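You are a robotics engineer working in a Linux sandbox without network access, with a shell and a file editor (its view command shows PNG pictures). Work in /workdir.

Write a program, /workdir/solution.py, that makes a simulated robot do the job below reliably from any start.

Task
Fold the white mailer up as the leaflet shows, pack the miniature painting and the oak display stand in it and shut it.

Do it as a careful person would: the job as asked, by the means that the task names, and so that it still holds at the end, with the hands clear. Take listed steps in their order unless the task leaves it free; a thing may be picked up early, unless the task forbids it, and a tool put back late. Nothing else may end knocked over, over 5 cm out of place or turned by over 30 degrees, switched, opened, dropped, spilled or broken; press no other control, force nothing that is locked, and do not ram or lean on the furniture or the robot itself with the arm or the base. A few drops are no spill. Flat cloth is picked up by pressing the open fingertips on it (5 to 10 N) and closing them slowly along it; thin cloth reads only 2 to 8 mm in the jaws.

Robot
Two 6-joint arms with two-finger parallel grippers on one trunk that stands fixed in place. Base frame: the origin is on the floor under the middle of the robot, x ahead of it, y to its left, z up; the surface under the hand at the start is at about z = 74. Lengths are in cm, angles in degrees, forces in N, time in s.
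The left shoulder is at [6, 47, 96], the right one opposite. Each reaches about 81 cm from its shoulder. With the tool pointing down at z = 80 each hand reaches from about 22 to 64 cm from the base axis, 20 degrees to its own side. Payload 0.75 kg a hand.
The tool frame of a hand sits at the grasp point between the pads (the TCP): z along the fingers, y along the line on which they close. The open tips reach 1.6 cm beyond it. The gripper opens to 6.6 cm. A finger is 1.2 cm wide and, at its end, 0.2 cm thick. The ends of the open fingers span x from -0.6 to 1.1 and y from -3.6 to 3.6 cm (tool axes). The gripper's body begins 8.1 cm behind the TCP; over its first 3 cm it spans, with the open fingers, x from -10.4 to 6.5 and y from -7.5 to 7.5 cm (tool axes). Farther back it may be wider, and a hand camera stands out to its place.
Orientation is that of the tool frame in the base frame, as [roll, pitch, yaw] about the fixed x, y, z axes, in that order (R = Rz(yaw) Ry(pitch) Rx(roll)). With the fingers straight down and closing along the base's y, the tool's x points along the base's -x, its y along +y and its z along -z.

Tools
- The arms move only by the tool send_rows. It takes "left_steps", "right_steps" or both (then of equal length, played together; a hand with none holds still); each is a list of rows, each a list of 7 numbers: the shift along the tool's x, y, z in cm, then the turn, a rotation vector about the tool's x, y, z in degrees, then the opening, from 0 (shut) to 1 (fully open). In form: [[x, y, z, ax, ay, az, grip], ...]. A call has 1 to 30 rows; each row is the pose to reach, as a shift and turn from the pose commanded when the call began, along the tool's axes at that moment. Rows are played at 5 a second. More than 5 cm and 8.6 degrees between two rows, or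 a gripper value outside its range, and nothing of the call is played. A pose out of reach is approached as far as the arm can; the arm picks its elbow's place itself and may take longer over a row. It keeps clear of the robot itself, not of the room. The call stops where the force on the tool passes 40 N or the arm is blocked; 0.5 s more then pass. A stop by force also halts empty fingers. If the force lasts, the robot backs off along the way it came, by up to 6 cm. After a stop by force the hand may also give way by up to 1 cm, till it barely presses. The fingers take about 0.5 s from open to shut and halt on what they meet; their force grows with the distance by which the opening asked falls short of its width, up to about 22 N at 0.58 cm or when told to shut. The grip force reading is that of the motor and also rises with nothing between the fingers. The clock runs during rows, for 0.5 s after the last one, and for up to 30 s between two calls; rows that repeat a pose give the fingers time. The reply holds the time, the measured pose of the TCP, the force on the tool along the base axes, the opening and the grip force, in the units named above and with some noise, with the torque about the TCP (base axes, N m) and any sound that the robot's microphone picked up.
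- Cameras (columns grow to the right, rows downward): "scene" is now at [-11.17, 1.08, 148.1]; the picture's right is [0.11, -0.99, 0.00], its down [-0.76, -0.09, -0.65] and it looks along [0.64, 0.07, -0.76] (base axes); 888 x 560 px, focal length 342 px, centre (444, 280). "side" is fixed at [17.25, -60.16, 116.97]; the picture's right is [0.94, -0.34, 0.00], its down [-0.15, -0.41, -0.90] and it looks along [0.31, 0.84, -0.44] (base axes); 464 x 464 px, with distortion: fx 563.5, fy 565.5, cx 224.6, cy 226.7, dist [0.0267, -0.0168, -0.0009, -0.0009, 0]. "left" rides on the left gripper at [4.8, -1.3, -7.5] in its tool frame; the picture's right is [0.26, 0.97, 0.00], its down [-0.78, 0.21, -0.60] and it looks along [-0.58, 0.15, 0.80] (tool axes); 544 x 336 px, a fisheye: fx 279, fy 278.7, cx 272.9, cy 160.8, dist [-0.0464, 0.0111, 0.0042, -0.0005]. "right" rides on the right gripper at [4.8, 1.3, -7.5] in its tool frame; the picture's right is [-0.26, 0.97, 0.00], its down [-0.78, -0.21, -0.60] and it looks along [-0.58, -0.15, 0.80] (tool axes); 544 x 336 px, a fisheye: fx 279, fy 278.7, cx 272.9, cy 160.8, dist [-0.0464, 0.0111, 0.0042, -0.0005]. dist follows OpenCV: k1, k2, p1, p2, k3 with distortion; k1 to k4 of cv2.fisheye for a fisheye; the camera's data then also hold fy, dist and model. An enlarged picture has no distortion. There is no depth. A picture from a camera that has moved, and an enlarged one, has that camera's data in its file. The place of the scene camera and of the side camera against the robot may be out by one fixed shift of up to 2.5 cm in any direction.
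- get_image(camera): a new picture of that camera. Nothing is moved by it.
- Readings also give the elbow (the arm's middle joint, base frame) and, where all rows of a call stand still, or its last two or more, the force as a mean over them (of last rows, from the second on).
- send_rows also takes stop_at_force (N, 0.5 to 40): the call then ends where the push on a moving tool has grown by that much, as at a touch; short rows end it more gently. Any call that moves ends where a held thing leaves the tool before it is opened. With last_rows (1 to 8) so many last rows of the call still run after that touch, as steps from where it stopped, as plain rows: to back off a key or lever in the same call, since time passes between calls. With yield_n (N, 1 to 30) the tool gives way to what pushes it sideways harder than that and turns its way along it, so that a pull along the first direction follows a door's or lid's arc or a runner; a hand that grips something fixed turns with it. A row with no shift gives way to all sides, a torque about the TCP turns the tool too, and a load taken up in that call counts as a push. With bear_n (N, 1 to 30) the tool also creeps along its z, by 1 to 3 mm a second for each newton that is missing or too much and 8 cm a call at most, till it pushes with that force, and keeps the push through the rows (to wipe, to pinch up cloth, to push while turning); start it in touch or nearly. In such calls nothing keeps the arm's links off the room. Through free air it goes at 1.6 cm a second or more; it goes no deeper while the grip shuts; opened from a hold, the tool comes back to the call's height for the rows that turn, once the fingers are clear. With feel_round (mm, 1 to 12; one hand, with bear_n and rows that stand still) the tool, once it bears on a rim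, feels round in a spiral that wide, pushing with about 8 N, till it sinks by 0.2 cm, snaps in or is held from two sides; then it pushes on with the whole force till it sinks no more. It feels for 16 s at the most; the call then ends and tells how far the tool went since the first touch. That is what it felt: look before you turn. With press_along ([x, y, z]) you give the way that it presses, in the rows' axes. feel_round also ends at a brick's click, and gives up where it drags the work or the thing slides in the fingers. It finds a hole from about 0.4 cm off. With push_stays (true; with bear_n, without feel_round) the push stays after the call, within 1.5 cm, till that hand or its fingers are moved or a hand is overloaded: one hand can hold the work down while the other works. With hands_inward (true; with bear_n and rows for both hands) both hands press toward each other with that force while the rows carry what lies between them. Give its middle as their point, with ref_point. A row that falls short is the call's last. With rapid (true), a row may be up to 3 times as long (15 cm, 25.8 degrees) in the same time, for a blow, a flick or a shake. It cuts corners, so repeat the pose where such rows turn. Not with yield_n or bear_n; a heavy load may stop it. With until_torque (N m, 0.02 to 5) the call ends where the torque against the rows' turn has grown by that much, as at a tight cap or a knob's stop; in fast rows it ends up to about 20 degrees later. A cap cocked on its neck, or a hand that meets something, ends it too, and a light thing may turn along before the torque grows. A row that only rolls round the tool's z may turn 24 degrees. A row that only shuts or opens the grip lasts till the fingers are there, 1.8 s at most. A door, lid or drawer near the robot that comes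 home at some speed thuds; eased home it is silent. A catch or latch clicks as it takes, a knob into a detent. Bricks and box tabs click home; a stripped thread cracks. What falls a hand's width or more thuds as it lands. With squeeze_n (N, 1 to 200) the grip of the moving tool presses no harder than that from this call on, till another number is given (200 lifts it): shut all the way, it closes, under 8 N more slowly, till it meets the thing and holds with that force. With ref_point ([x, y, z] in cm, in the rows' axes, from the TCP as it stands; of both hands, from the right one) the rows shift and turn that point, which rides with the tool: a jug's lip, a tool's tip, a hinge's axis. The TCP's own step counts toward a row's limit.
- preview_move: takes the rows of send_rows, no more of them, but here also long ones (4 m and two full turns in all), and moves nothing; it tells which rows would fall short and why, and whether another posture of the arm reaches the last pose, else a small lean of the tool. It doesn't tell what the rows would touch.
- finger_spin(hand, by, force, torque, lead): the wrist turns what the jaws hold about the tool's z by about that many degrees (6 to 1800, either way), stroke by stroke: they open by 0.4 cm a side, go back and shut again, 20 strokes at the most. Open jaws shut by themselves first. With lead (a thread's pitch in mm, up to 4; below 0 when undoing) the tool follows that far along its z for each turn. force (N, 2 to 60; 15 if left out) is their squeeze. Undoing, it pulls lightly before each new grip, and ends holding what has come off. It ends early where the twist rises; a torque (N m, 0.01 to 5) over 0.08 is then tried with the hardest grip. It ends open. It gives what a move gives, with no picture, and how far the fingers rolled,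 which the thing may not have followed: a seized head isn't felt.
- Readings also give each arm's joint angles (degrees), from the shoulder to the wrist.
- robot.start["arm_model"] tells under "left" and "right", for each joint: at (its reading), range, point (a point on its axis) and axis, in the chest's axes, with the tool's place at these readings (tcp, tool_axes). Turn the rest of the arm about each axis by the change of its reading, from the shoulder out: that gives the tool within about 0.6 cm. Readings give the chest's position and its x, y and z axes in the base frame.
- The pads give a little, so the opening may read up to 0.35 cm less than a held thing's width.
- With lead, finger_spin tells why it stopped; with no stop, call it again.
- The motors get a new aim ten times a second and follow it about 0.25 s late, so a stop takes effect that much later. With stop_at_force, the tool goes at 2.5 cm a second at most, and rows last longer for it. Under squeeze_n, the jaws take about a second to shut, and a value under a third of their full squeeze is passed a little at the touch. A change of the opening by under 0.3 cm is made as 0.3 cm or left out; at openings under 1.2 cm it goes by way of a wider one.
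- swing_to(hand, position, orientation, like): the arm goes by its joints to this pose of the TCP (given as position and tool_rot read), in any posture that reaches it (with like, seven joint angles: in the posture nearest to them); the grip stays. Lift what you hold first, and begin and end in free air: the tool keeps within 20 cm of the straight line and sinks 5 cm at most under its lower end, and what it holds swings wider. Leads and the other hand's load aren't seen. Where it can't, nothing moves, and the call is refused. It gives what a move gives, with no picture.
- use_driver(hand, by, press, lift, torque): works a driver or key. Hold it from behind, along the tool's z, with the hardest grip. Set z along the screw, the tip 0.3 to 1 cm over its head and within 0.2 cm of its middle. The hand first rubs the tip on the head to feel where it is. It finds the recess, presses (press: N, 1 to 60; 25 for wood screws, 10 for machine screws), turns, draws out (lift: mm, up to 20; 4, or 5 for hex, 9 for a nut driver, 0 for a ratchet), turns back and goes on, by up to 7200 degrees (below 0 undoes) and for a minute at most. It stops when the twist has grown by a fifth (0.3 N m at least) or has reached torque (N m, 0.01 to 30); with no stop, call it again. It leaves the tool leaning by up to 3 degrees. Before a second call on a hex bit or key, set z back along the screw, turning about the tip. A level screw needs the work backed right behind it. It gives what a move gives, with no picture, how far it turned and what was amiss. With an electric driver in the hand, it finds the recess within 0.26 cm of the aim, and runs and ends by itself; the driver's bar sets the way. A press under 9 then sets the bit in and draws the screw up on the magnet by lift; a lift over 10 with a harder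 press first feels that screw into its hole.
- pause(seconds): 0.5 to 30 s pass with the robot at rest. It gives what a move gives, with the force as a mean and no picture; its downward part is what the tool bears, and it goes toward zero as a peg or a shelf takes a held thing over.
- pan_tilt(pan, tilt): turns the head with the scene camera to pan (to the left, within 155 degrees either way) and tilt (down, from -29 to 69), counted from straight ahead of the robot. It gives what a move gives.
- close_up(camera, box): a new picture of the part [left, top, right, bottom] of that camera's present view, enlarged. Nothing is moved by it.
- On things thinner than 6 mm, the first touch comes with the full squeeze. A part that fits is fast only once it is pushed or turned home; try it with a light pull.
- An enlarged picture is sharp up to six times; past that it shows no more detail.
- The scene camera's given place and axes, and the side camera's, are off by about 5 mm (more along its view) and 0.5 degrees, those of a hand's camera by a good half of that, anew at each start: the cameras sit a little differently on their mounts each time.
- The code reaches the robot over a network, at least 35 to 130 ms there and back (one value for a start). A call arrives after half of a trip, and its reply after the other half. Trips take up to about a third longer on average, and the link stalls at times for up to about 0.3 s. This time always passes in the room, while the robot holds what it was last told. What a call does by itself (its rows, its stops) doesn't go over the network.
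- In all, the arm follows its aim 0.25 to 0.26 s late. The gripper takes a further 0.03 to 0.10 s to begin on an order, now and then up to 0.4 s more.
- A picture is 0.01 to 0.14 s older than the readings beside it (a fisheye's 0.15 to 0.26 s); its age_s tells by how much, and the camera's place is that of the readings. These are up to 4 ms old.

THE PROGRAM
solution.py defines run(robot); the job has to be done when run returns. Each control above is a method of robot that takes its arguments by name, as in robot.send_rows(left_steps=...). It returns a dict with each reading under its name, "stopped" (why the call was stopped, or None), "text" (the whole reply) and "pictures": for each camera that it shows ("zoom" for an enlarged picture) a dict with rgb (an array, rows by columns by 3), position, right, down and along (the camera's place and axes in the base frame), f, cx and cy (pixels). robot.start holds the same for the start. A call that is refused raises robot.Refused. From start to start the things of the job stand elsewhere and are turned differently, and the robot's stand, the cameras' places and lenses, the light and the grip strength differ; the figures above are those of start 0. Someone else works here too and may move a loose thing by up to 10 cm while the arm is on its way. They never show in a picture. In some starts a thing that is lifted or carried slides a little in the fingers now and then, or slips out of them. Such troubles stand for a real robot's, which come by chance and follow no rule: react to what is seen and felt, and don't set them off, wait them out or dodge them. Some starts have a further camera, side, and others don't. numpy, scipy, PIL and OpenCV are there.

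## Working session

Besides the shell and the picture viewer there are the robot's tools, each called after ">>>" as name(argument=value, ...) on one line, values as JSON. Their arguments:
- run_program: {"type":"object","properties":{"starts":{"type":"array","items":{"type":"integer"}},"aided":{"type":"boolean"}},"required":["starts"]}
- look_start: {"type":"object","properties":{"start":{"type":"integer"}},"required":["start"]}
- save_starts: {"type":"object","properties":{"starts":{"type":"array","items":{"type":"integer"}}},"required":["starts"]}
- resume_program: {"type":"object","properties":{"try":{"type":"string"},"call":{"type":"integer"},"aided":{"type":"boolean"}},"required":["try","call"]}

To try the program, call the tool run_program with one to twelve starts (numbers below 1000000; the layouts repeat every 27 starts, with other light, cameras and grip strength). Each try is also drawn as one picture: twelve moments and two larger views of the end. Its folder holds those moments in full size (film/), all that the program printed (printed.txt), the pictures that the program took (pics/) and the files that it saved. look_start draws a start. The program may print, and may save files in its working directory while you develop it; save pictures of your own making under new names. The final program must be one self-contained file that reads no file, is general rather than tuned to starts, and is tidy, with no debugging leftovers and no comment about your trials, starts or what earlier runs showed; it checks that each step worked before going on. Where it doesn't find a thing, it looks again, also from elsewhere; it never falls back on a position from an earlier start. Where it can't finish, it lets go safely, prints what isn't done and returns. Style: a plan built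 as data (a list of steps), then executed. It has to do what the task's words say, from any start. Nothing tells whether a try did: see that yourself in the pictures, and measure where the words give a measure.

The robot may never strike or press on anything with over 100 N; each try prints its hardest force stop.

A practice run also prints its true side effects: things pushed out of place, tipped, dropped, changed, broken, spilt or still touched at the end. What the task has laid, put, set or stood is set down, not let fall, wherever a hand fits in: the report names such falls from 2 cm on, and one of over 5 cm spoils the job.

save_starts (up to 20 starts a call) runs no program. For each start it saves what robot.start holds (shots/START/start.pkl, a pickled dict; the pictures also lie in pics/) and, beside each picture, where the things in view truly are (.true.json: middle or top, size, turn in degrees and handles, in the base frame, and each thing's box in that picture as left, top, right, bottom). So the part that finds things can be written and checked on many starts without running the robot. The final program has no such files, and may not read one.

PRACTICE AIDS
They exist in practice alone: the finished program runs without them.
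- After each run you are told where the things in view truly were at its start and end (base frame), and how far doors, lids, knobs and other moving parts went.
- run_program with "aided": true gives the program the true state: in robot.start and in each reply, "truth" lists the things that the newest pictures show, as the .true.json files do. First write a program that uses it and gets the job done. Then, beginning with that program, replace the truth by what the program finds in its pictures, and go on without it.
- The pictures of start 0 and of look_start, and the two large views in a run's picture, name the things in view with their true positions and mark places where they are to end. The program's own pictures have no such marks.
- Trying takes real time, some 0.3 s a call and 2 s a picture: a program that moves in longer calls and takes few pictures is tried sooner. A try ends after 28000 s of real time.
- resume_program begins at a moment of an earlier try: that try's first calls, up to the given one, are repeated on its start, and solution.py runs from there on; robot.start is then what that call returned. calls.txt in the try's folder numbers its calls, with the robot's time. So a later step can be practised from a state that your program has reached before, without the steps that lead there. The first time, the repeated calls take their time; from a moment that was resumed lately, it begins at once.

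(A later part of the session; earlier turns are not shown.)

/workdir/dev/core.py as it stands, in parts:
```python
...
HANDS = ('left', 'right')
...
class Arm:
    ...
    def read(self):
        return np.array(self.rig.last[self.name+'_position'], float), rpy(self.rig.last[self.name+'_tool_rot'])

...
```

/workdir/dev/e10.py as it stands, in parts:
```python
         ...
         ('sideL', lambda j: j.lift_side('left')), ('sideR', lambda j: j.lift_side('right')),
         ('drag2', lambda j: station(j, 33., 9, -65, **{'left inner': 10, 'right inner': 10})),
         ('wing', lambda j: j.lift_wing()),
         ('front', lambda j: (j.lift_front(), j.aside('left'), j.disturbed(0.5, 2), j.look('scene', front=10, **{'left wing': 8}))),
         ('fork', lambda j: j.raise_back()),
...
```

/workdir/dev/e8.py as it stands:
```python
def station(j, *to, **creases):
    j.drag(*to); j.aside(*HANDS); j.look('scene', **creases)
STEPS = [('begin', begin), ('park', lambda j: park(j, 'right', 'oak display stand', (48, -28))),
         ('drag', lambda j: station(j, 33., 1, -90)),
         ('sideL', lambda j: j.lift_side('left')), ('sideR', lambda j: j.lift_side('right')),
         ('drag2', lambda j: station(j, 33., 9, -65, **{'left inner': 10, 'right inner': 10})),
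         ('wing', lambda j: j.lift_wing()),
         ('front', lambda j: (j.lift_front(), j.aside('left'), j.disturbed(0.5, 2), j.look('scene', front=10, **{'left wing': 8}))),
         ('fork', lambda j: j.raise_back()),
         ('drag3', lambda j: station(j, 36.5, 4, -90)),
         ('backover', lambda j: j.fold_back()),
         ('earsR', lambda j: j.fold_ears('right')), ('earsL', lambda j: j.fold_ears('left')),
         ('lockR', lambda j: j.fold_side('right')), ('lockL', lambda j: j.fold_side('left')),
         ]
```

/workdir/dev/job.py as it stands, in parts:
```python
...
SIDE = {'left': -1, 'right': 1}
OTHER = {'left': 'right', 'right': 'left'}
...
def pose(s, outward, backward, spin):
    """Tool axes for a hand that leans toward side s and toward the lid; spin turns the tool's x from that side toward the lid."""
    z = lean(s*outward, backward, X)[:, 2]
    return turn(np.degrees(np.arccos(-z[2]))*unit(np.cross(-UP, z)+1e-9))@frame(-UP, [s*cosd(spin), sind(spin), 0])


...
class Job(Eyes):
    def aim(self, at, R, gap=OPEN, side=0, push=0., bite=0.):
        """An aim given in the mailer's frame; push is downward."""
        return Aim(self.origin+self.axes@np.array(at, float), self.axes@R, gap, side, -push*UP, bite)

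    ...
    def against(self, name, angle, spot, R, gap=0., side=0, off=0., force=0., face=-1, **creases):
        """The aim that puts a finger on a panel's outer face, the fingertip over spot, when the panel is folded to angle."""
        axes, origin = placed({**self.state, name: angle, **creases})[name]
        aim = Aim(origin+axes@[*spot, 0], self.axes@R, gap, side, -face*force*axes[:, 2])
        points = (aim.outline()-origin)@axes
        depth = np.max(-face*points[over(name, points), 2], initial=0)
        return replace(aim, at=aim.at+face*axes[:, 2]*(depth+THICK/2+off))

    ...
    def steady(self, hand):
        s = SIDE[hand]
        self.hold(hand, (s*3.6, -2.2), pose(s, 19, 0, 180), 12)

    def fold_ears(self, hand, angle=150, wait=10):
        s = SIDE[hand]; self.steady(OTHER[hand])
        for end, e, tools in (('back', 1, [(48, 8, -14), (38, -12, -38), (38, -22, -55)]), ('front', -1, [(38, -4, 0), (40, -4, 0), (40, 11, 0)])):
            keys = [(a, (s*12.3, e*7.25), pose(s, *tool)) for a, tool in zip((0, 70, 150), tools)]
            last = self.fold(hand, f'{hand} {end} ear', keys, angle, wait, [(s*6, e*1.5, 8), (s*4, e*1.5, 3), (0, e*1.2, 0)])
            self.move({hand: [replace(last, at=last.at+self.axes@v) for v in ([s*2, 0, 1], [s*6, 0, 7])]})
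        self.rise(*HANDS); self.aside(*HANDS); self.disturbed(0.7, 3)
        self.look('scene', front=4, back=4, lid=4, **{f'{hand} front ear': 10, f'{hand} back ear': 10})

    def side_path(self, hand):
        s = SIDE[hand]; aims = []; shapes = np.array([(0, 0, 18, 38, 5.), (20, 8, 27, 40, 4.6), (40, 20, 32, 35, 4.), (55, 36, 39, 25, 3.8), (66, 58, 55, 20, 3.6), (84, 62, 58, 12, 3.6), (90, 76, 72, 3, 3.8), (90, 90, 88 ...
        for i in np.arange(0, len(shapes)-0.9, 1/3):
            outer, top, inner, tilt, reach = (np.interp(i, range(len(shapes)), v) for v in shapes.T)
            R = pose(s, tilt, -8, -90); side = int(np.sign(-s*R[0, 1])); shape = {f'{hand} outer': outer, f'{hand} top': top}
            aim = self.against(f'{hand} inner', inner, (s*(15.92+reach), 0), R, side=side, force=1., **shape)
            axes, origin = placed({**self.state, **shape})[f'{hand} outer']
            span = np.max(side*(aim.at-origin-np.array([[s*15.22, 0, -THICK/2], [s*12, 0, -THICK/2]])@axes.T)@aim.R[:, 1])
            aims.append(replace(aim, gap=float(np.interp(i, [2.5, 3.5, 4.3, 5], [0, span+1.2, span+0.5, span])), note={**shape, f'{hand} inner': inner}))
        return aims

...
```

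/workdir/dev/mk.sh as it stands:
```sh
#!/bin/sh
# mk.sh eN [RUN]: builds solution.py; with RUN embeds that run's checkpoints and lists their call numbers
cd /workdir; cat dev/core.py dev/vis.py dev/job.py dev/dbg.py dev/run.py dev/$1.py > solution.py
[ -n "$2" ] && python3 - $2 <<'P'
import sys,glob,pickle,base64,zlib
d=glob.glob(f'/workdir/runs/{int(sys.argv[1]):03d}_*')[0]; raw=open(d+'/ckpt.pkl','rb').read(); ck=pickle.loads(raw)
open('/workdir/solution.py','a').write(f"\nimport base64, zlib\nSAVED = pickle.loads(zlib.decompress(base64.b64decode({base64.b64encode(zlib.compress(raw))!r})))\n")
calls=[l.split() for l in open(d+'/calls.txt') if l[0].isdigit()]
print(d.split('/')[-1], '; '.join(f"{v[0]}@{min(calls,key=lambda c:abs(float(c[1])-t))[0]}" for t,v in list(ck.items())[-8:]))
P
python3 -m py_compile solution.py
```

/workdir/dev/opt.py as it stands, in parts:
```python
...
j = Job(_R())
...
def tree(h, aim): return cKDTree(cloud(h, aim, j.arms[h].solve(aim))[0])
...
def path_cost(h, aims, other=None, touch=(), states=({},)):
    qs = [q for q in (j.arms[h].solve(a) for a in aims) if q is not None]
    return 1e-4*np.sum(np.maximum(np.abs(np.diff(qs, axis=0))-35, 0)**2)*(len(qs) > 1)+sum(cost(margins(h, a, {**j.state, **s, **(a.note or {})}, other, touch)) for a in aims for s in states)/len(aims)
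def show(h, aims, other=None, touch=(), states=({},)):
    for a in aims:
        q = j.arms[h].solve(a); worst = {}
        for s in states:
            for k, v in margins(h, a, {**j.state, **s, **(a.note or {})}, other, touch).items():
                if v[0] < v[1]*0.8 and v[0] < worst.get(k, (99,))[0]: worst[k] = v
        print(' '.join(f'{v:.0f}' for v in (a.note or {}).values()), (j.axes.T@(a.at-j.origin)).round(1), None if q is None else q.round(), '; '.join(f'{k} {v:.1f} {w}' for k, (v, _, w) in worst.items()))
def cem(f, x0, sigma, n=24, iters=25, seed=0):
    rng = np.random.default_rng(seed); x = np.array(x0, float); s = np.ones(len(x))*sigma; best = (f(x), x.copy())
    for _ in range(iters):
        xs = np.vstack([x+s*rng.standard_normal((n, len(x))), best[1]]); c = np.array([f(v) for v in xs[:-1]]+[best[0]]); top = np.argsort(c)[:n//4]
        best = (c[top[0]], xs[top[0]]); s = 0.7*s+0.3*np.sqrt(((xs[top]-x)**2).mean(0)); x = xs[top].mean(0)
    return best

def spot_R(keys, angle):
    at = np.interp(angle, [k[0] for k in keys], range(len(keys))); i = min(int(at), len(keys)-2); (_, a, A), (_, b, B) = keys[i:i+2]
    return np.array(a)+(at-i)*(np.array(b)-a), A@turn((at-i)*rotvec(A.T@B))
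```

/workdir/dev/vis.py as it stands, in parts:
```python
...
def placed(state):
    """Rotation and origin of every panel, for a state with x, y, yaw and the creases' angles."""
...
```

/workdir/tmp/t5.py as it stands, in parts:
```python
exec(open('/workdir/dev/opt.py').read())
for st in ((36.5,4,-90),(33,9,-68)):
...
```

View /workdir/runs/037_start4/film.png

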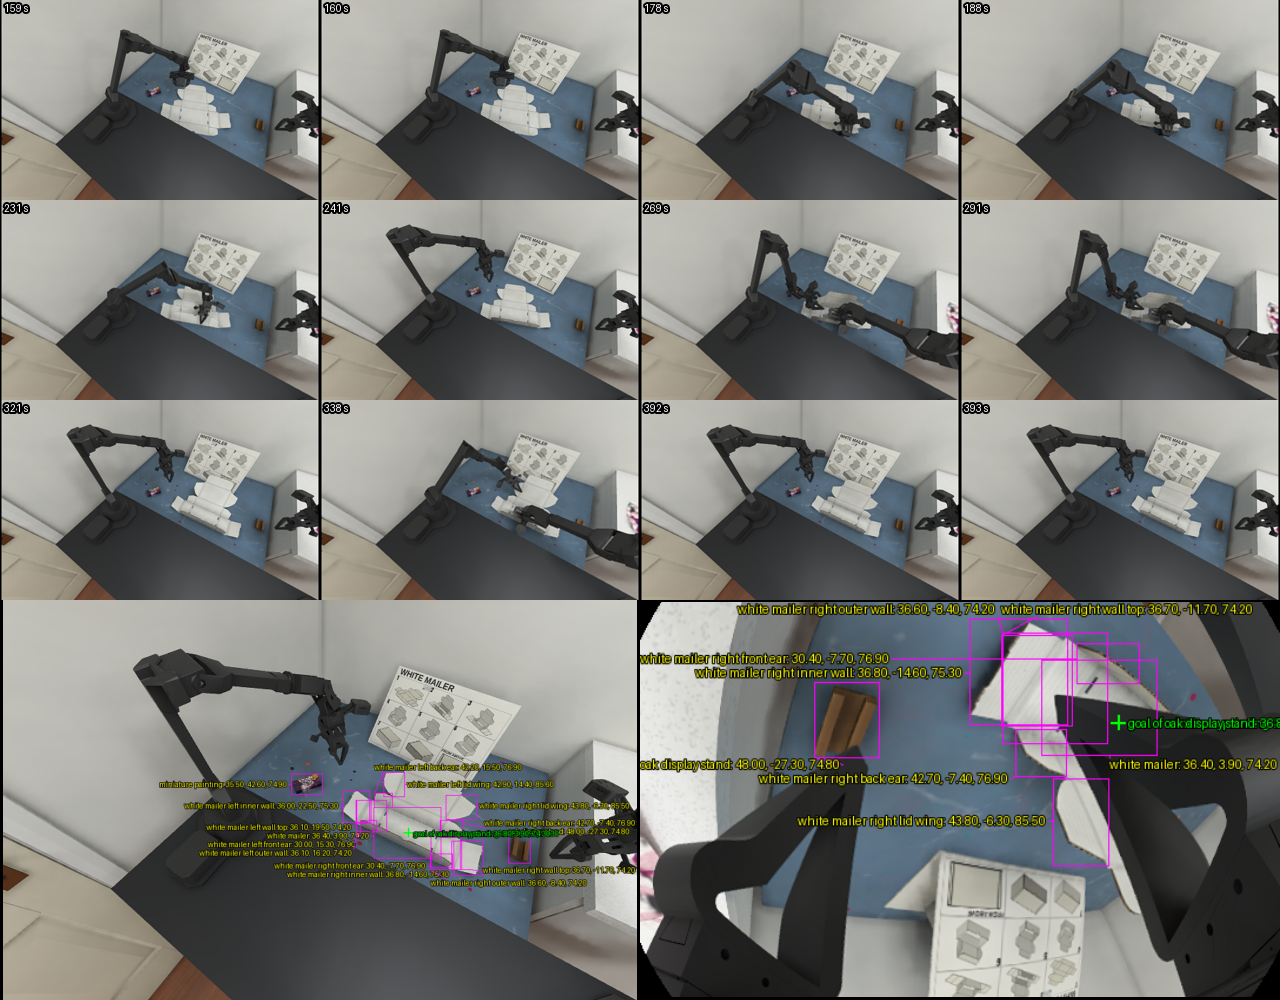

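```bash
cd /workdir
cat > tmp/t1.py <<'E'
exec(open('/workdir/dev/opt.py').read())
import time
hand=sys.argv[1]; s=SIDE[hand]; which=sys.argv[2]; e=1 if which=='back' else -1; lid=float(sys.argv[3])
j.state=dict(x=36.5,y=4,yaw=-90,front=80,back=84,lid=lid,**{'left inner':23,'right inner':23,'left wing':14})
name=f'{hand} {which} ear'
if which=='front': j.state[f'{hand} back ear']=85
hold=j.aim([-s*4.5,-2.2,0.3],pose(-s,22,-3,180),0); show(OTHER[hand],[hold],touch=('floor',)); other=tree(OTHER[hand],hold)
KA=(0,45,90,135)
def aims(v):
    V=np.reshape(v,(4,5))
    keys=[(a,(s*(8.99+np.clip(3.5+w[3]/15,2,4.6)),e*(5.65+np.clip(2.2+w[4]/10,1.2,4.2))),pose(s,*w[:3])) for a,w in zip(KA,V)]
    return [replace(j.against(name,a,*spot_R(keys,a)),note={name:a}) for a in (-8,22,45,68,90,112,135)]
states=({},{'lid':lid+3,'back':86,'front':83})
def f(v):
    A=aims(v); c=path_cost(hand,A,other,(name,),states)
    for a,w in zip(A,(0.003,0.003,0.005,0.01,0.02,0.05,0.1)):
        R,p=placed({**j.state,**a.note})[name]; c+=w*(abs((a.at-p)@R[:,2])-0.5)**2
    V=np.reshape(v,(4,5)); return c+1e-5*np.sum(np.diff(V,axis=0)**2)
for sp in sys.argv[4:]:
    a,b=map(float,sp.split(','))
    x0=np.array([[o,bk*(e>0),spin,0,0] for o,bk,spin in zip((50,45,35,25),(20,-5,-22,-28),np.linspace(a,b,4))]).ravel()
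    t=time.time(); c,v=cem(f,x0,9,n=32,iters=35); print(hand,which,round(c,3),v.round().reshape(4,5).tolist(),round(time.time()-t)); show(hand,aims(v),other,(name,),states); sys.stdout.flush()
E
export OMP_NUM_THREADS=1; (python3 tmp/t1.py right back -2 90,90 0,60 -90,-90 -20,-60 > tmp/o1 2>&1 &) ; python3 tmp/t1.py left back -2 90,90 0,60 -90,-90 170,120 > tmp/o2 2>&1; sleep 5; cat tmp/o1 tmp/o2
```

```text
 [-4.5 -2.2  0.3] [ 48.  34. 107.  32.  24. 110.] left front ear 1.1 rail; left wing 0.8 rail
right back 1.056 [[60.0, 4.0, 88.0, 18.0, 2.0], [45.0, -17.0, 85.0, 3.0, 6.0], [31.0, -23.0, 89.0, 2.0, 0.0], [35.0, -22.0, 84.0, 4.0, -5.0]] 60
-8 [13.4  7.6  2.3] [ 26.  47.  98.  91.  53. 134.] table 0.0 rail
22 [13.2  5.3  2.8] [ 32.  39. 109.  99.  39. 128.] 
45 [12.3  4.   3.1] [ 39.  34. 113. 108.  25. 123.] 
68 [10.9  2.8  3. ] [ 45.  33. 112. 108.  13. 124.] q4 13.2 
90 [9.3 2.3 2.7] [ 51.  34. 108.  63.   3. 170.] limit 4.2 j5; q4 3.1 
112 [7.9 2.3 2.5] [ 51.  35. 106.  79.   4. 157.] q4 4.3 ; right wing 1.0 cam
135 [6.7 2.8 2.2] [ 51.  37. 104.  87.   6. 152.] q4 6.0 ; right wing 0.3 cam
right back 0.07 [[39.0, -7.0, -10.0, 23.0, 21.0], [27.0, -15.0, -11.0, 20.0, 34.0], [20.0, -29.0, 33.0, 21.0, 27.0], [14.0, -27.0, 71.0, 11.0, 30.0]] 60
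-8 [13.5  7.2  4.2] [ 34.  36. 100.  63.  31. -98.] 
22 [13.4  4.7  4.5] [ 40.  31. 105.  54.  23. -87.] 
45 [12.6  3.2  4.6] [ 45.  30. 106.  30.  18. -59.] 
68 [11.3  2.1  4.7] [ 52.  30. 106. -11.  16. -39.] right wing 1.0 rail
90 [9.6 1.5 4.8] [ 58.  31. 105. -47.  19. -24.] 
112 [7.7 1.9 4.8] [ 59.  34.  98. -37.  24. -52.] 
135 [6.3 2.8 4.7] [ 59.  38.  91. -32.  30. -76.] 
right back 0.014 [[54.0, -3.0, -77.0, 11.0, 19.0], [38.0, -9.0, -81.0, 17.0, 19.0], [24.0, -13.0, -91.0, 9.0, 25.0], [23.0, -27.0, -97.0, 5.0, 32.0]] 58
-8 [13.1  7.5  4.1] [ 29.  42. 100.  86.  44. -55.] 
22 [13.3  5.1  4.4] [ 33.  35. 106.  83.  34. -49.] 
45 [12.6  3.2  4.6] [ 39.  32. 108.  69.  25. -31.] 
68 [11.   2.2  4.7] [ 45.  31. 105.  44.  20.   3.] 
90 [9.3 2.  4.8] [49. 33. 99. 15. 24. 38.] 
112 [7.8 2.3 4.7] [53. 33. 99. -4. 19. 60.] 
135 [6.6 3.1 4.6] [ 56.  35.  97. -31.  18.  91.] 
right back 0.035 [[54.0, 8.0, -46.0, 8.0, 20.0], [29.0, -6.0, -58.0, 26.0, 35.0], [22.0, -19.0, -74.0, 21.0, 35.0], [20.0, -37.0, -66.0, 14.0, 40.0]] 60
-8 [12.9  7.6  4.2] [ 28.  44.  94.  77.  50. -74.] 
22 [13.2  5.   4.4] [ 33.  36. 102.  67.  37. -59.] 
45 [12.5  3.1  4.6] [ 41.  32. 102.  40.  28. -23.] 
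68 [11.   1.9  4.8] [ 47.  31. 104.  24.  20.   3.] 
90 [9.3 1.5 4.8] [ 53.  31. 102.  -4.  19.  40.] tuck 1.2 d405
112 [7.8 1.8 4.8] [ 58.  33. 101. -39.  19.  72.] 
135 [6.2 2.6 4.7] [ 62.  37.  98. -65.  24.  94.] 
 [ 4.5 -2.2  0.3] [ 54.  42.  90.  21.  30. 128.] right front ear 1.1 rail
left back 0.011 [[52.0, -7.0, 95.0, 17.0, 12.0], [47.0, -13.0, 94.0, 11.0, 17.0], [47.0, -16.0, 89.0, 5.0, 23.0], [53.0, -28.0, 82.0, -2.0, 22.0]] 59
-8 [-13.4   7.8   3.3] [ 19.  37. 111.  87.  46. 121.] 
22 [-13.4   5.2   3.8] [ 22.  33. 119.  93.  41. 115.] 
45 [-12.4   3.5   4.3] [ 26.  29. 123. 100.  36. 112.] 
68 [-10.9   2.5   4.5] [ 30.  28. 124. 105.  34. 111.] 
90 [-9.3  2.3  4.7] [ 33.  28. 123. 109.  31. 113.] 
112 [-7.9  2.7  4.7] [ 35.  30. 124. 121.  33. 105.] 
135 [-6.9  3.4  4.6] [ 36.  32. 123. 131.  36.  99.] 
left back 0.232 [[44.0, -5.0, -13.0, 10.0, 7.0], [34.0, -17.0, 1.0, 21.0, 24.0], [19.0, -17.0, 58.0, 20.0, 29.0], [12.0, -28.0, 63.0, 14.0, 29.0]] 60
-8 [-12.9   7.5   2.8] [  23.   35.  109.   76.   39. -117.] 
22 [-13.3   5.1   3.7] [  27.   29.  117.   79.   30. -127.] 
45 [-12.7   3.3   4.6] [  33.   24.  123.   85.   19. -137.] 
68 [-11.3   2.1   4.7] [  39.   23.  119.   46.   15. -123.] left wing 0.3 rail
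90 [-9.5  1.5  4.8] [  46.   24.  115.    3.   16. -104.] 
112 [-7.6  1.8  4.8] [ 51.  26. 112. -26.  18. -76.] 
135 [-6.1  2.7  4.7] [ 55.  29. 108. -45.  23. -59.] 
left back 0.007 [[51.0, -9.0, -83.0, 19.0, 23.0], [50.0, -10.0, -86.0, 15.0, 26.0], [47.0, -18.0, -89.0, 11.0, 26.0], [54.0, -29.0, -95.0, 12.0, 26.0]] 60
-8 [-13.4   7.5   4.2] [ 20.  35. 112.  86.  44. -60.] 
22 [-13.5   5.    4.4] [ 21.  32. 118.  91.  43. -63.] 
45 [-12.6   3.3   4.6] [ 24.  31. 121.  95.  41. -64.] 
68 [-11.    2.2   4.7] [ 29.  29. 124. 104.  36. -68.] 
90 [-9.3  1.9  4.8] [ 33.  28. 124. 112.  31. -72.] 
112 [-7.7  2.   4.8] [ 35.  30. 124. 125.  33. -81.] 
135 [-6.3  2.8  4.7] [ 37.  32. 123. 134.  37. -87.] 
left back 0.017 [[48.0, -12.0, 144.0, 14.0, 15.0], [49.0, -10.0, 137.0, 15.0, 16.0], [43.0, -27.0, 124.0, 8.0, 21.0], [52.0, -41.0, 108.0, 10.0, 20.0]] 59
-8 [-13.2   7.8   3.6] [ 21.  35. 114.  90.  39.  69.] 
22 [-13.3   4.9   4. ] [ 23.  32. 120.  93.  39.  69.] 
45 [-12.4   3.1   4.3] [ 25.  30. 122.  96.  39.  72.] 
68 [-10.9   2.3   4.5] [ 32.  27. 127. 115.  31.  63.] 
90 [-9.4  2.1  4.7] [ 39.  26. 128. 138.  25.  50.] 
112 [-7.8  2.2  4.7] [ 41.  29. 128. 153.  31.  45.] 
135 [-6.3  2.9  4.6] [ 44.  32. 127. 163.  37.  44.] 
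```

```bash
cd /workdir; cat > tmp/t1.py <<'E'
exec(open('/workdir/dev/opt.py').read())
import time
which=sys.argv[1]; e=1 if which=='back' else -1; lid=-2
j.state=dict(x=36.5,y=4,yaw=-90,front=80,back=84,lid=lid,**{'left inner':23,'right inner':23,'left wing':14})
if which=='front': j.state.update({f'{h} back ear':82 for h in HANDS})
other={}
for hand in HANDS:
    s=SIDE[hand]; hold=j.aim([-s*3.6,-2.2,0.3],pose(-s,17,-3,180),0); show(OTHER[hand],[hold],touch=('floor',)); other[hand]=tree(OTHER[hand],hold)
KA=(0,68,135)
def aims(v,hand):
    V=np.reshape(v,(3,5)); s=SIDE[hand]; name=f'{hand} {which} ear'
    keys=[(a,(s*(8.99+np.clip(3.5+w[3]/15,2,4.2)),e*(5.65+np.clip(2.2+w[4]/10,1.2,3))),pose(s,*w[:3])) for a,w in zip(KA,V)]
    return [replace(j.against(name,a,*spot_R(keys,a)),note={name:a}) for a in (-8,22,45,68,90,112,135)]
states=({'lid':lid+3,'back':86,'front':83},)
def f(v):
    c=0
    for hand in HANDS:
        name=f'{hand} {which} ear'; A=aims(v,hand); c+=path_cost(hand,A,other[hand],(name,),states)
        for a,w in zip(A,(0.003,0.003,0.005,0.01,0.02,0.05,0.1)):
            R,p=placed({**j.state,**a.note})[name]; c+=w*(abs((a.at-p)@R[:,2])-0.5)**2
    V=np.reshape(v,(3,5)); return c+1e-5*np.sum(np.diff(V,axis=0)**2)
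for sp in sys.argv[2:]:
    a,b=map(float,sp.split(','))
    x0=np.array([[o,bk if e>0 else 0,spin,5,5] for o,bk,spin in zip((50,48,50) if e>0 else (40,40,40),(-5,-14,-28),np.linspace(a,b,3))]).ravel()
    t=time.time(); c,v=cem(f,x0,7,n=32,iters=30); print(which,round(c,3),v.round().reshape(3,5).tolist(),round(time.time()-t))
    for hand in HANDS: show(hand,aims(v,hand),other[hand],(f'{hand} {which} ear',),states)
    sys.stdout.flush()
E
export OMP_NUM_THREADS=1; (python3 tmp/t1.py back -90,-90 -50,-60 > tmp/o1 2>&1 &) ; python3 tmp/t1.py front 0,0 -90,-90 > tmp/o2 2>&1; sleep 5; cat tmp/o1 tmp/o2
```

```text
 [ 3.6 -2.2  0.3] [ 56.  45.  83.  12.  37. 138.] 
 [-3.6 -2.2  0.3] [ 50.  36. 102.  18.  29. 126.] left wing 1.1 rail
back 0.022 [[52.0, -17.0, -88.0, 13.0, 21.0], [42.0, -22.0, -90.0, 13.0, 20.0], [48.0, -29.0, -104.0, 5.0, 21.0]] 55
-8 [-12.9   8.    2.9] [ 21.  37. 114.  98.  42. -68.] 
22 [-13.3   5.4   3.2] [ 24.  33. 121. 105.  37. -73.] 
45 [-12.5   3.5   3.4] [ 28.  29. 125. 112.  32. -77.] 
68 [-11.    2.3   3.5] [ 34.  27. 126. 120.  26. -80.] 
90 [-9.3  1.9  3.6] [ 36.  29. 126. 129.  27. -83.] 
112 [-7.8  2.2  3.5] [ 38.  30. 125. 135.  29. -83.] 
135 [-6.5  3.   3.4] [ 39.  32. 123. 140.  30. -83.] 
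-8 [12.9  8.   2.9] [ 31.  41. 105. 102.  35. -61.] 
22 [13.3  5.4  3.2] [ 35.  36. 112. 109.  31. -67.] 
45 [12.5  3.5  3.4] [ 39.  34. 115. 115.  25. -70.] 
68 [11.   2.3  3.5] [ 44.  32. 115. 121.  18. -72.] 
90 [9.3 1.9 3.6] [ 46.  34. 114. 132.  19. -76.] 
112 [7.8 2.2 3.5] [ 48.  35. 112. 139.  20. -79.] 
135 [6.5 3.  3.4] [ 48.  37. 110. 145.  21. -80.] 
back 0.017 [[56.0, -7.0, -25.0, 11.0, 12.0], [51.0, -17.0, -33.0, -10.0, 20.0], [59.0, -34.0, -40.0, -15.0, 18.0]] 56
-8 [-13.    7.6   3. ] [  18.   40.  110.   90.   50. -122.] 
22 [-12.7   5.2   3.2] [  21.   36.  117.   97.   46. -127.] 
45 [-11.5   3.9   3.4] [  25.   34.  121.  104.   42. -129.] 
68 [-10.4   3.5   3.4] [  28.   33.  122.  110.   38. -130.] 
90 [-9.4  3.3  3.4] [  30.   34.  123.  120.   40. -137.] 
112 [-8.4  3.4  3.4] [  32.   35.  124.  129.   43. -142.] 
135 [-7.5  3.9  3.4] [  33.   37.  123.  136.   46. -147.] 
-8 [13.   7.6  3. ] [  29.   43.  102.   95.   44. -116.] 
22 [12.7  5.2  3.2] [  32.   39.  109.  102.   40. -120.] 
45 [11.5  3.9  3.4] [  36.   38.  111.  109.   36. -122.] 
68 [10.4  3.5  3.4] [  39.   37.  111.  114.   31. -123.] 
90 [9.4 3.3 3.4] [  41.   38.  112.  125.   33. -131.] 
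112 [8.4 3.4 3.4] [  42.   39.  113.  135.   35. -138.] 
135 [7.5 3.9 3.4] [  43.   41.  112.  143.   38. -144.] 
 [ 3.6 -2.2  0.3] [ 56.  45.  83.  12.  37. 138.] 
 [-3.6 -2.2  0.3] [ 50.  36. 102.  18.  29. 126.] left wing 1.1 rail
front 0.002 [[40.0, -5.0, 9.0, 11.0, 12.0], [45.0, -7.0, 8.0, 4.0, 14.0], [45.0, -10.0, 7.0, 0.0, 14.0]] 56
-8 [-13.   -7.6   2.9] [  37.   22.  138.  107.   30. -164.] 
22 [-13.   -5.3   3.3] [  34.   23.  135.  103.   31. -161.] 
45 [-12.1  -3.8   3.5] [  33.   24.  132.  102.   33. -160.] 
68 [-10.9  -2.9   3.7] [  34.   26.  130.  103.   33. -160.] 
90 [-9.5 -2.6  3.7] [  36.   26.  128.  105.   32. -159.] 
112 [-8.1 -2.7  3.7] [  38.   27.  127.  108.   31. -160.] 
135 [-6.9 -3.4  3.6] [  41.   28.  127.  113.   30. -163.] 
-8 [13.  -7.6  2.9] [  49.   26.  126.  107.   23. -152.] 
22 [13.  -5.3  3.3] [  45.   27.  124.  103.   25. -150.] 
45 [12.1 -3.8  3.5] [  44.   29.  121.  102.   26. -149.] 
68 [10.9 -2.9  3.7] [  44.   30.  118.  103.   27. -149.] 
90 [ 9.5 -2.6  3.7] [  46.   32.  116.  104.   26. -148.] 
112 [ 8.1 -2.7  3.7] [  48.   32.  114.  106.   24. -148.] 
135 [ 6.9 -3.4  3.6] [  50.   33.  113.  110.   23. -150.] 
front 0.007 [[44.0, -23.0, -94.0, 8.0, 12.0], [46.0, -20.0, -98.0, 5.0, 11.0], [48.0, -17.0, -96.0, 5.0, 9.0]] 56
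-8 [-12.8  -7.7   2.8] [  43.   23.  146.  151.   37. -103.] 
22 [-12.9  -5.3   3.3] [ 38.  23. 142. 142.  35. -95.] 
45 [-12.1  -3.8   3.5] [ 37.  24. 138. 135.  33. -88.] 
68 [-10.7  -2.8   3.7] [ 37.  25. 135. 131.  32. -81.] 
90 [-9.3 -2.4  3.8] [ 38.  26. 132. 129.  32. -78.] 
112 [-8.  -2.5  3.8] [ 39.  28. 130. 128.  32. -77.] 
135 [-6.7 -3.1  3.7] [ 41.  29. 129. 128.  32. -76.] 
-8 [12.8 -7.7  2.8] [  55.   27.  133.  162.   28. -101.] 
22 [12.9 -5.3  3.3] [ 50.  28. 130. 151.  27. -93.] 
45 [12.1 -3.8  3.5] [ 48.  28. 127. 143.  25. -84.] 
68 [10.7 -2.8  3.7] [ 48.  30. 123. 137.  24. -76.] 
90 [ 9.3 -2.4  3.8] [ 48.  31. 120. 133.  23. -72.] 
112 [ 8.  -2.5  3.8] [ 49.  33. 117. 131.  24. -70.] 
135 [ 6.7 -3.1  3.7] [ 51.  34. 116. 130.  24. -69.] 
```

```bash
cd /workdir; python3 - <<'P'
import re
s=open('dev/job.py').read()
s=s.replace("def side_path(self, hand):","def side_path(self, hand, y=-1.2, back=-16):").replace("R = pose(s, tilt, -8, -90); side","R = pose(s, tilt, back, -90); side").replace("(s*(15.92+reach), 0), R","(s*(15.92+reach), y), R")
s=s.replace("""(('back', 1, [(48, 8, -14), (38, -12, -38), (38, -22, -55)]), ('front', -1, [(38, -4, 0), (40, -4, 0), (40, 11, 0)]))""","""(('back', 1, [(52, -13, -88), (46, -22, -90), (50, -28, -100)]), ('front', -1, [(42, -5, 0), (45, -7, 0), (45, -8, 0)]))""")
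s=s.replace("keys = [(a, (s*12.3, e*7.25), pose(s, *tool)) for a, tool in zip((0, 70, 150), tools)]","keys = [(a, (s*13., e*8.3), pose(s, *tool)) for a, tool in zip((0, 70, 140), tools)]")
s=s.replace("def fold_ears(self, hand, angle=150, wait=10):","def fold_ears(self, hand, angle=140, wait=30):")
s=s.replace("self.hold(hand, (s*3.6, -2.2), pose(s, 19, 0, 180), 12)","self.hold(hand, (s*3.6, -2.2), pose(s, 17, -3, 180), 12)")
open('dev/job.py','w').write(s)
P
cat > tmp/t3.py <<'E'
exec(open('/workdir/dev/opt.py').read())
for hand in HANDS:
  j.state=dict(x=36.5,y=4,yaw=-90,front=80,back=85,lid=0,**{'left inner':23,'right inner':23,'left wing':14},**{f'{h} {e} ear':84 for h in HANDS for e in ('front','back')})
  s=SIDE[hand]; hold=j.aim([-s*3.6,-2.2,0.3],pose(-s,17,-3,180),0); show(OTHER[hand],[hold],touch=("floor",),states=({},{f"{OTHER[hand]} {k}":90 for k in ("outer","top","inner")})); other=tree(OTHER[hand],hold)
  touch=(f'{hand} inner',f'{hand} outer',f'{hand} top')
  for y in (0,-1,-2): print(y,[round(path_cost(hand,j.side_path(hand,y,b),other,touch),2) for b in (-8,-12,-16,-20,-24,-28)])
  A=j.side_path(hand); show(hand,A[::2]+A[-1:],other,touch); print(np.array([a.gap for a in A]).round(1))
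E
python3 tmp/t3.py
```

```text
 [ 3.6 -2.2  0.3] [ 56.  45.  83.  12.  37. 138.] 
0 [np.float64(3.49), np.float64(2.45), np.float64(1.34), np.float64(0.72), np.float64(0.57), np.float64(1.71)]
-1 [np.float64(2.63), np.float64(1.48), np.float64(0.69), np.float64(0.46), np.float64(0.57), np.float64(11.09)]
-2 [np.float64(1.59), np.float64(0.72), np.float64(0.43), np.float64(0.44), np.float64(0.62), np.float64(11.99)]
0 0 18 [-21.2  -1.2   0.2] [ 20.  27. 139. 113.  32. -90.] 
13 5 24 [-19.8  -1.2   4.2] [ 21.  19. 139. 103.  31. -75.] 
27 12 29 [-17.3  -1.2   7.1] [ 27.  14. 136.  93.  26. -59.] 
40 20 32 [-14.3  -1.2   8.6] [ 34.  12. 132.  79.  20. -39.] 
50 31 37 [-11.7  -1.2   8.9] [ 41.  13. 126.  44.  16.   0.] 
59 43 44 [-9.3 -1.2  8.2] [ 44.  16. 123.  22.  15.  24.] 
66 58 55 [-7.7 -1.2  6.5] [ 47.  20. 120.   8.  16.  40.] 
78 61 57 [-6.5 -1.2  5.7] [ 51.  23. 114.  -8.  22.  57.] 
86 67 63 [-6.  -1.2  4.4] [ 53.  26. 109. -15.  29.  66.] lid 1.1 d405; tuck 0.9 d405; left front ear/f 0.2 finger
90 76 72 [-6.4 -1.2  3.1] [ 55.  30. 105. -20.  35.  71.] lid 0.8 d405; tuck 0.9 d405; left front ear/f -0.1 finger; left wing 0.8 d405; hands 1.6 rail
90 85 83 [-7.6 -1.2  2.2] [ 55.  31. 105. -22.  36.  72.] lid 0.8 d405; left front ear/f -0.1 finger; left wing 0.3 d405; hands 1.5 rail
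90 90 88 [-8.3 -1.2  1.9] [ 55.  32. 105. -22.  36.  73.] lid 0.7 d405; left front ear/f -0.1 finger; left wing 0.1 d405; hands 1.7 rail
[0.  0.  0.  0.  0.  0.  0.  0.  0.8 2.5 4.5 5.4 5.  4.7 4.4 4.2 3.9 3.5 3.1 2.5 1.9 1.2]
 [-3.6 -2.2  0.3] [ 50.  36. 102.  18.  29. 126.] left wing 0.9 rail
0 [np.float64(3.42), np.float64(2.42), np.float64(1.28), np.float64(0.68), np.float64(0.68), np.float64(4.7)]
-1 [np.float64(2.47), np.float64(1.31), np.float64(0.63), np.float64(0.44), np.float64(0.8), np.float64(7.05)]
-2 [np.float64(1.33), np.float64(0.61), np.float64(0.4), np.float64(0.43), np.float64(1.07), np.float64(9.31)]
0 0 18 [21.2 -1.2  0.2] [ 34.  30. 131. 122.  26. -84.] 
13 5 24 [19.8 -1.2  4.2] [ 35.  23. 131. 110.  24. -69.] 
27 12 29 [17.3 -1.2  7.1] [ 40.  19. 127.  94.  19. -49.] 
40 20 32 [14.3 -1.2  8.6] [ 45.  19. 121.  67.  15. -17.] 
50 31 37 [11.7 -1.2  8.9] [ 50.  21. 113.  22.  17.  30.] 
59 43 44 [ 9.3 -1.2  8.2] [ 52.  24. 109.   6.  20.  48.] 
66 58 55 [ 7.7 -1.2  6.5] [ 54.  28. 105.  -3.  23.  57.] 
78 61 57 [ 6.5 -1.2  5.7] [ 57.  32.  97. -10.  31.  65.] 
86 67 63 [ 6.  -1.2  4.4] [ 59.  36.  91. -15.  38.  70.] lid 1.1 d405; tuck 0.9 d405; right front ear/f 0.2 finger
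90 76 72 [ 6.4 -1.2  3.1] [ 61.  40.  86. -18.  45.  72.] lid 0.8 d405; tuck 0.9 d405; right front ear/f -0.1 finger; right wing 0.9 d405; hands 1.6 rail
90 85 83 [ 7.6 -1.2  2.2] [ 61.  41.  86. -19.  46.  73.] lid 0.8 d405; right front ear/f -0.1 finger; right wing 0.8 d405; hands 1.5 rail
90 90 88 [ 8.3 -1.2  1.9] [ 61.  41.  86. -19.  47.  73.] lid 0.7 d405; right front ear/f -0.1 finger; right wing 0.7 d405; hands 1.7 rail
[0.  0.  0.  0.  0.  0.  0.  0.  0.8 2.5 4.5 5.4 5.  4.7 4.4 4.2 3.9 3.5 3.1 2.5 1.9 1.2]
```

```bash
cd /workdir; sed -i 's/def side_path(self, hand, y=-1.2, back=-16)/def side_path(self, hand, y=-1.5, back=-18)/' dev/job.py
sh dev/mk.sh e8 37; python3 dev/mock.py 4 earsR
```

```text
037_start4 sideL@60; sideR@74; drag2@85; wing@97; front@124; fork@148; drag3@159; backover@176
earsR t=440: r right_front_ear fcard 0.0 finger@6,-3,3; r right_back_ear fcard 0.0 finger@13,7,3; r right_inner card 0.5 rail@10,2,3
earsL t=543: l left_front_ear fcard 0.0 finger@-6,-3,3; l left_back_ear fcard 0.0 finger@-13,7,3; l left_inner card 0.5 rail@-10,2,3
lockR t=576: r q4 11.8 @13,-2,9; r counter 1.2 rail@27,-1,12; r right_front_ear fcard -0.1 finger@9,-1,2; r right_outer fcard -0.1 finger@9,-1,2; r right_top fcard -0.1 finger@9,-1,2; r right_inner fcard -0.1 finger@9,-1,2; hands 1.6 @9,-1,2
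lockL t=608: l q4 12.5 @-11,-1,7; l left_front_ear fcard -0.1 finger@-9,-2,2; l left_outer fcard -0.1 finger@-9,-2,2; l left_top fcard -0.1 finger@-9,-2,2; l left_inner fcard -0.1 finger@-9,-2,2; hands 1.6 @4,-2,0
```

```bash
cd /workdir; sed -i 's/\[(52, -13, -88), (46, -22, -90), (50, -28, -100)\]/[(50, -13, -88), (43, -22, -90), (47, -28, -100)]/' dev/job.py
sed -i "s/('lockR', lambda j: j.fold_side('right')), ('lockL', lambda j: j.fold_side('left')),/('lockR', lambda j: j.fold_side('right')),/" dev/e8.py; sh dev/mk.sh e8 37
```

```text
037_start4 sideL@60; sideR@74; drag2@85; wing@97; front@124; fork@148; drag3@159; backover@176
```

>>> resume_program(try="037_start4", call=176, aided=true)

```text
start 4: the program ran to its end; ended at 648 s after 63 calls; force stops 0; side effects: none; picture: runs/038_start4/film.png
truly, at the start (base frame, cm): white mailer middle [36.2, 12.9, 74.1], turned -126.0 degrees; miniature painting middle [35.5, 42.6, 74.9], turned -35.0 degrees; white mailer inside top [36.5, 12.7, 74.3], turned -126.0 degrees; oak display stand middle [43.8, -13.6, 74.8], turned -30.0 degrees; white mailer right wall top middle [27.1, 0.2, 74.1], turned to 0.0 degrees (shut 90.0, open 0.0); white mailer right outer wall middle [29.0, 2.9, 74.1], turned to -0.0 degrees (shut 90.0, open 0.0); white mailer right inner wall middle [25.2, -2.4, 74.1], turned to 0.0 degrees (shut 90.0, open 0.0); white mailer right back ear middle [36.4, -1.4, 74.1], turned to 0.0 degrees (shut 90.0, open 0.0); white mailer right front ear middle [22.6, 8.5, 74.1], turned to -0.0 degrees (shut 90.0, open 0.0); white mailer right lid wing middle [44.1, -5.5, 74.1], turned to 0.0 degrees (shut 90.0, open 0.0); white mailer back wall middle [43.2, 7.9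, 74.1], turned to -0.0 degrees (shut 90.0, open 0.0); white mailer front wall middle [29.2, 17.9, 74.1], turned to 0.0 degrees (shut 90.0, open 0.0); white mailer lid middle [50.1, 3.0, 74.1], turned to -0.0 degrees (shut 90.0, open 0.0); white mailer left front ear middle [36.0, 27.2, 74.1], turned to -0.0 degrees (shut 90.0, open 0.0); white mailer left inner wall middle [47.2, 28.2, 74.1], turned to 0.0 degrees (shut 90.0, open 0.0); white mailer left wall top middle [45.3, 25.6, 74.1], turned to 0.0 degrees (shut 90.0, open 0.0)
truly, at the end (base frame, cm): white mailer middle [34.8, 6.1, 74.1], turned -87.0 degrees; miniature painting middle [35.5, 42.6, 74.9], turned -35.0 degrees; white mailer inside top [35.2, 6.1, 74.3], turned -87.0 degrees; oak display stand middle [48.0, -27.3, 74.8], turned 1.0 degrees; white mailer left lid wing middle [43.1, 16.9, 85.2], turned to 13.5 degrees (shut 90.0, open 0.0); white mailer left inner wall middle [33.7, 24.7, 75.3], turned to 22.4 degrees (shut 90.0, open 0.0); white mailer left wall top middle [33.9, 21.7, 74.2], turned to 0.2 degrees (shut 90.0, open 0.0); white mailer left back ear middle [38.5, 15.7, 77.6], turned to 80.4 degrees (shut 90.0, open 0.0); white mailer left front ear middle [30.2, 15.2, 77.6], turned to 81.9 degrees (shut 90.0, open 0.0); white mailer left outer wall middle [34.1, 18.4, 74.2], turned to 0.3 degrees (shut 90.0, open 0.0); white mailer right inner wall middle [35.5, -5.7, 81.7], turned to 66.0 degrees (shut 90.0, open 0.0); white mailer right wall top middle [35.6, -7.2, 79.0], turned to 8.3 degrees (shut 90.0, open 0.0); white mailer tuck flap middle [46.8, 6.8, 92.6], turned to 0.1 degrees (shut 90.0, open 0.0); white mailer right lid wing middle [44.8, -3.7, 85.0], turned to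 -0.0 degrees (shut 90.0, open 0.0); white mailer lid middle [44.1, 6.7, 84.9], turned to -0.8 degrees (shut 90.0, open 0.0); white mailer right outer wall middle [35.5, -5.1, 76.4], turned to 50.3 degrees (shut 90.0, open 0.0)
truly, parts that move: white mailer right wall top turns from 90 (shut) to 0 (open) degrees: 0 at the start, 0 to 20.8 on the way, 8.3 at the end; white mailer right outer wall turns from 90 (shut) to 0 (open) degrees: -0 at the start, -0 to 92.7 on the way, 50.3 at the end; white mailer right inner wall turns from 90 (shut) to 0 (open) degrees: 0 at the start, 0 to 118.6 on the way, 66 at the end; white mailer right back ear turns from 90 (shut) to 0 (open) degrees: 0 at the start, -1.3 to 141.8 on the way, 89.4 at the end; white mailer right front ear turns from 90 (shut) to 0 (open) degrees: -0 at the start, -0.5 to 148.9 on the way, 89.5 at the end; white mailer right lid wing turns from 90 (shut) to 0 (open) degrees: 0 at the start, 0 to 0 on the way, -0 at the end; white mailer back wall turns from 90 (shut) to 0 (open) degrees: -0 at the start, -0 to 141.2 on the way, 72.2 at the end; white mailer front wall turns from 90 (shut) to 0 (open) degrees: 0 at the start, 0 to 134.4 on the way, 73.5 at the end
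LlidW=14 RbE=85 RfE=89 b=71 f=71
near l: [-13.09  -8.66   2.23] miss0.3 gap 0.0 g0 F[-7. -5.  7.] box 36.8,4.0,-87 LbE=81 Lin=22 RbE=85 RfE=89 Rin=23 b=71 f=71
over l: [-6.18 -3.4   3.11] miss0.2 gap 0.0 g0 F[-8. -5.  5.] box 36.9,4.0,-87 LbE=81 LfE=136 Lin=22 LlidW=14 RbE=85 RfE=89 b=71 f=73
firm l: [-6.18 -3.4   3.11] miss0.2 gap 0.0 g0 F[-8. -5.  5.] r: [ 3.59 -1.9   0.34] miss0.3 gap 0.0 g14 F[ 3. -1. 14.] box 36.9,4.0,-87 LbE=81 LfE=136 Lin=22 LlidW=14 RbE=85 RfE=89 b=71 f=73
back l: [-10.89  -2.46   3.25] miss0.2 gap 0.0 g0 F[  8.   7. -10.] box 36.9,4.0,-87 LbE=81 LfE=82 Lin=22 LlidW=14 RbE=85 RfE=89 b=71 f=73
look scene [ 0.01 -0.03 -0.01 -0.   -0.   -0.03] [ 37.04   4.31 -86.69] front=74~0 back=81~1 lid=-3~2 left front ear=84~10 left back ear=81~0 192/366
   box 36.8,3.9,-87 LbE=81 LfE=82 Lin=22 LlidW=14 RbE=85 RfE=89 Rin=23
== lockR
side 0 r: [19.84 -1.63  4.25] miss0.1 gap 0.0 g15 F[  2.  -1. -11.] box 36.9,3.9,-86 LbE=81 LfE=82 Lin=22 RbE=85 RfE=89 Rin=36 Rout=8 Rtop=6 b=71 f=73
side 3 r: [15.97 -1.38  8.15] miss0.3 gap 0.0 g14 F[ 3. -0. -8.] box 36.9,3.9,-86 LbE=81 LfE=82 RbE=85 RfE=89 Rin=46 Rout=29 Rtop=10 b=71 f=73
side 6 r: [11.66 -1.32  9.17] miss0.3 gap 0.78 g0 F[ 12. -10.   5.] box 36.9,3.9,-86 LbE=81 LfE=82 RbE=85 RfE=89 Rin=51 Rout=57 Rtop=12 b=71 f=73
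side 9 r: [ 8.14 -1.31  7.69] miss0.4 gap 5.43 g0 F[ 12. -10.   5.] box 36.9,3.9,-86 LbE=81 LfE=82 RbE=85 RfE=89 Rin=78 Rout=73 Rtop=13 b=71 f=73
side 12 r: [ 6.31 -1.33  5.86] miss0.3 gap 4.44 g0 F[13. -9.  5.] box 36.9,3.9,-86 LbE=81 LfE=82 RbE=89 RfE=89 Rin=95 Rout=89 Rtop=13 b=71 f=73
side 15 r: [ 6.08 -1.08  4.47] miss0.8 gap 3.74 g8 F[ 19. -12.  12.] box 36.9,3.9,-86 LbE=81 LfE=82 RbE=98 RfE=99 Rin=112 Rout=93 Rtop=11 b=71 f=73
side 18 r: [ 6.55 -0.95  4.07] miss2.2 gap 3.35 g10 F[ 21. -13.  21.] box 36.9,3.9,-86 LbE=81 LfE=82 RbE=92 RfE=92 Rin=119 Rout=91 Rtop=14 b=71 f=73
side 21 r: [ 6.6  -0.94  3.96] miss2.8 gap 3.3 g12 F[ 17. -11.  21.] box 36.9,3.9,-86 LbE=81 LfE=82 RbE=92 RfE=92 Rin=117 Rout=91 Rtop=17 b=71 f=73
squeeze r: [ 6.64 -0.93  3.91] miss2.7 gap 3.28 g11 F[10. -7. 21.] box 36.9,3.9,-86 LbE=81 LfE=82 RbE=92 RfE=92 Rin=115 Rout=91 Rtop=20 b=72 f=73
open r: [ 8.24 -0.91  3.82] miss2.2 gap 3.28 g11 F[-0. -3. 22.] box 36.9,3.9,-86 LbE=81 LfE=82 RbE=93 RfE=93 Rin=114 Rout=91 Rtop=21 b=72 f=73
look scene [-0.25 -0.02  0.    0.   -0.    0.  ] [ 37.21   4.73 -86.31] front=74~4 back=81~1 lid=-3~2 right outer=88~1 right inner=88~1 35/309
FAILED the mailer is not where it was
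```

```bash
cd /workdir; head -22 runs/038_start4/printed.txt; ls runs/038_start4/pics
```

```text
resumed after backover 391.9 391.9
== earsR
near r: [12.71  8.97  2.42] miss0.3 gap 0.0 g2 F[  8. -12.   8.] box 36.5,3.8,-89 LbE=-1 Lin=22 RbE=-1 Rin=23 b=82 f=79
over r: [5.96 3.03 3.24] miss0.3 gap 0.0 g1 F[10. -8.  8.] box 36.5,3.8,-89 LbE=-1 RbE=139 b=73 f=79 lid=-1
firm r: [5.96 3.03 3.24] miss0.3 gap 0.0 g1 F[10. -8.  8.] l: [-3.68 -2.02  0.46] miss0.2 gap 0.0 g20 F[-6. -5. 19.] box 36.5,3.8,-89 LbE=-1 RbE=139 b=73 f=79 lid=-1
back r: [10.36  1.89  3.15] miss0.5 gap 0.0 g1 F[ -7.   7. -12.] box 36.5,3.8,-89 LbE=-1 RbE=85 Rin=23 b=73 f=79
near r: [12.95 -8.92  2.49] miss0.2 gap 0.0 g1 F[ 8. -6.  7.] box 36.5,3.8,-89 LbE=-1 Lin=22 RbE=85 Rin=23 b=73 f=79
over r: [ 6.15 -3.2   3.31] miss0.1 gap 0.0 g1 F[10. -6.  8.] box 36.8,4.0,-87 LbE=-1 Lin=22 RbE=85 RfE=147 Rin=23 b=73 f=73
firm r: [ 6.15 -3.2   3.31] miss0.1 gap 0.0 g1 F[10. -6.  8.] l: [-3.72 -1.86  0.49] miss0.4 gap 0.0 g20 F[-4. -2. 19.] box 36.8,4.0,-87 LbE=-1 Lin=22 RbE=85 RfE=147 Rin=23 b=73 f=73
back r: [10.65 -2.9   3.31] miss0.4 gap 0.0 g2 F[-10.  10. -10.] box 36.8,3.9,-87 LbE=-1 Lin=22 RbE=85 RfE=89 Rin=23 b=73 f=71
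look scene [ 0.01  0.01 -0.01  0.01  0.01 -0.06] [ 37.1    4.28 -86.66] front=80~3 back=83~2 lid=-2~3 right front ear=88~1 right back ear=84~0 155/396
   box 36.8,3.9,-87 LbE=-1 Lin=22 LlidW=14 RbE=85 RfE=89 Rin=23
== earsL
near l: [-13.18   9.2    2.44] miss0.3 gap 0.0 g0 F[-6. -9.  7.] box 36.8,3.9,-87 LbE=-1 Lin=22 LlidW=14 RbE=85 RfE=89 Rin=23 b=73 f=71
over l: [-6.23  3.19  3.2 ] miss0.1 gap 0.0 g0 F[-8. -7.  8.] box 36.8,3.9,-87 LbE=132 Lin=22 LlidW=14 RbE=85 RfE=89 b=71 f=71
firm l: [-6.23  3.19  3.2 ] miss0.1 gap 0.0 g0 F[-8. -7.  8.] r: [ 3.61 -1.92  0.34] miss0.3 gap 0.0 g14 F[ 6. -6. 14.] box 36.8,3.9,-87 LbE=132 Lin=22 LlidW=14 RbE=85 RfE=89 b=71 f=71
back l: [-10.86   2.6    2.96] miss0.5 gap 0.0 g0 F[  7.   7. -11.] box 36.8,4.0,-87 LbE=81 Lin=22 LlidW=14 RbE=85 RfE=89 b=71 f=71
near l: [-13.09  -8.66   2.23] miss0.3 gap 0.0 g0 F[-7. -5.  7.] box 36.8,4.0,-87 LbE=81 Lin=22 RbE=85 RfE=89 Rin=23 b=71 f=71
over l: [-6.18 -3.4   3.11] miss0.2 gap 0.0 g0 F[-8. -5.  5.] box 36.9,4.0,-87 LbE=81 LfE=136 Lin=22 LlidW=14 RbE=85 RfE=89 b=71 f=73
firm l: [-6.18 -3.4   3.11] miss0.2 gap 0.0 g0 F[-8. -5.  5.] r: [ 3.59 -1.9   0.34] miss0.3 gap 0.0 g14 F[ 3. -1. 14.] box 36.9,4.0,-87 LbE=81 LfE=136 Lin=22 LlidW=14 RbE=85 RfE=89 b=71 f=73
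back l: [-10.89  -2.46   3.25] miss0.2 gap 0.0 g0 F[  8.   7. -10.] box 36.9,4.0,-87 LbE=81 LfE=82 Lin=22 LlidW=14 RbE=85 RfE=89 b=71 f=73
look scene [ 0.01 -0.03 -0.01 -0.   -0.   -0.03] [ 37.04   4.31 -86.69] front=74~0 back=81~1 lid=-3~2 left front ear=84~10 left back ear=81~0 192/366
216_scene.json
216_scene.png
236_zoom.json
236_zoom.png
238_scene.json
238_scene.png
259_zoom.json
259_zoom.png
261_scene.json
261_scene.png
281_zoom.json
281_zoom.png
282_scene.json
282_scene.png
283_zoom.json
283_zoom.png
```

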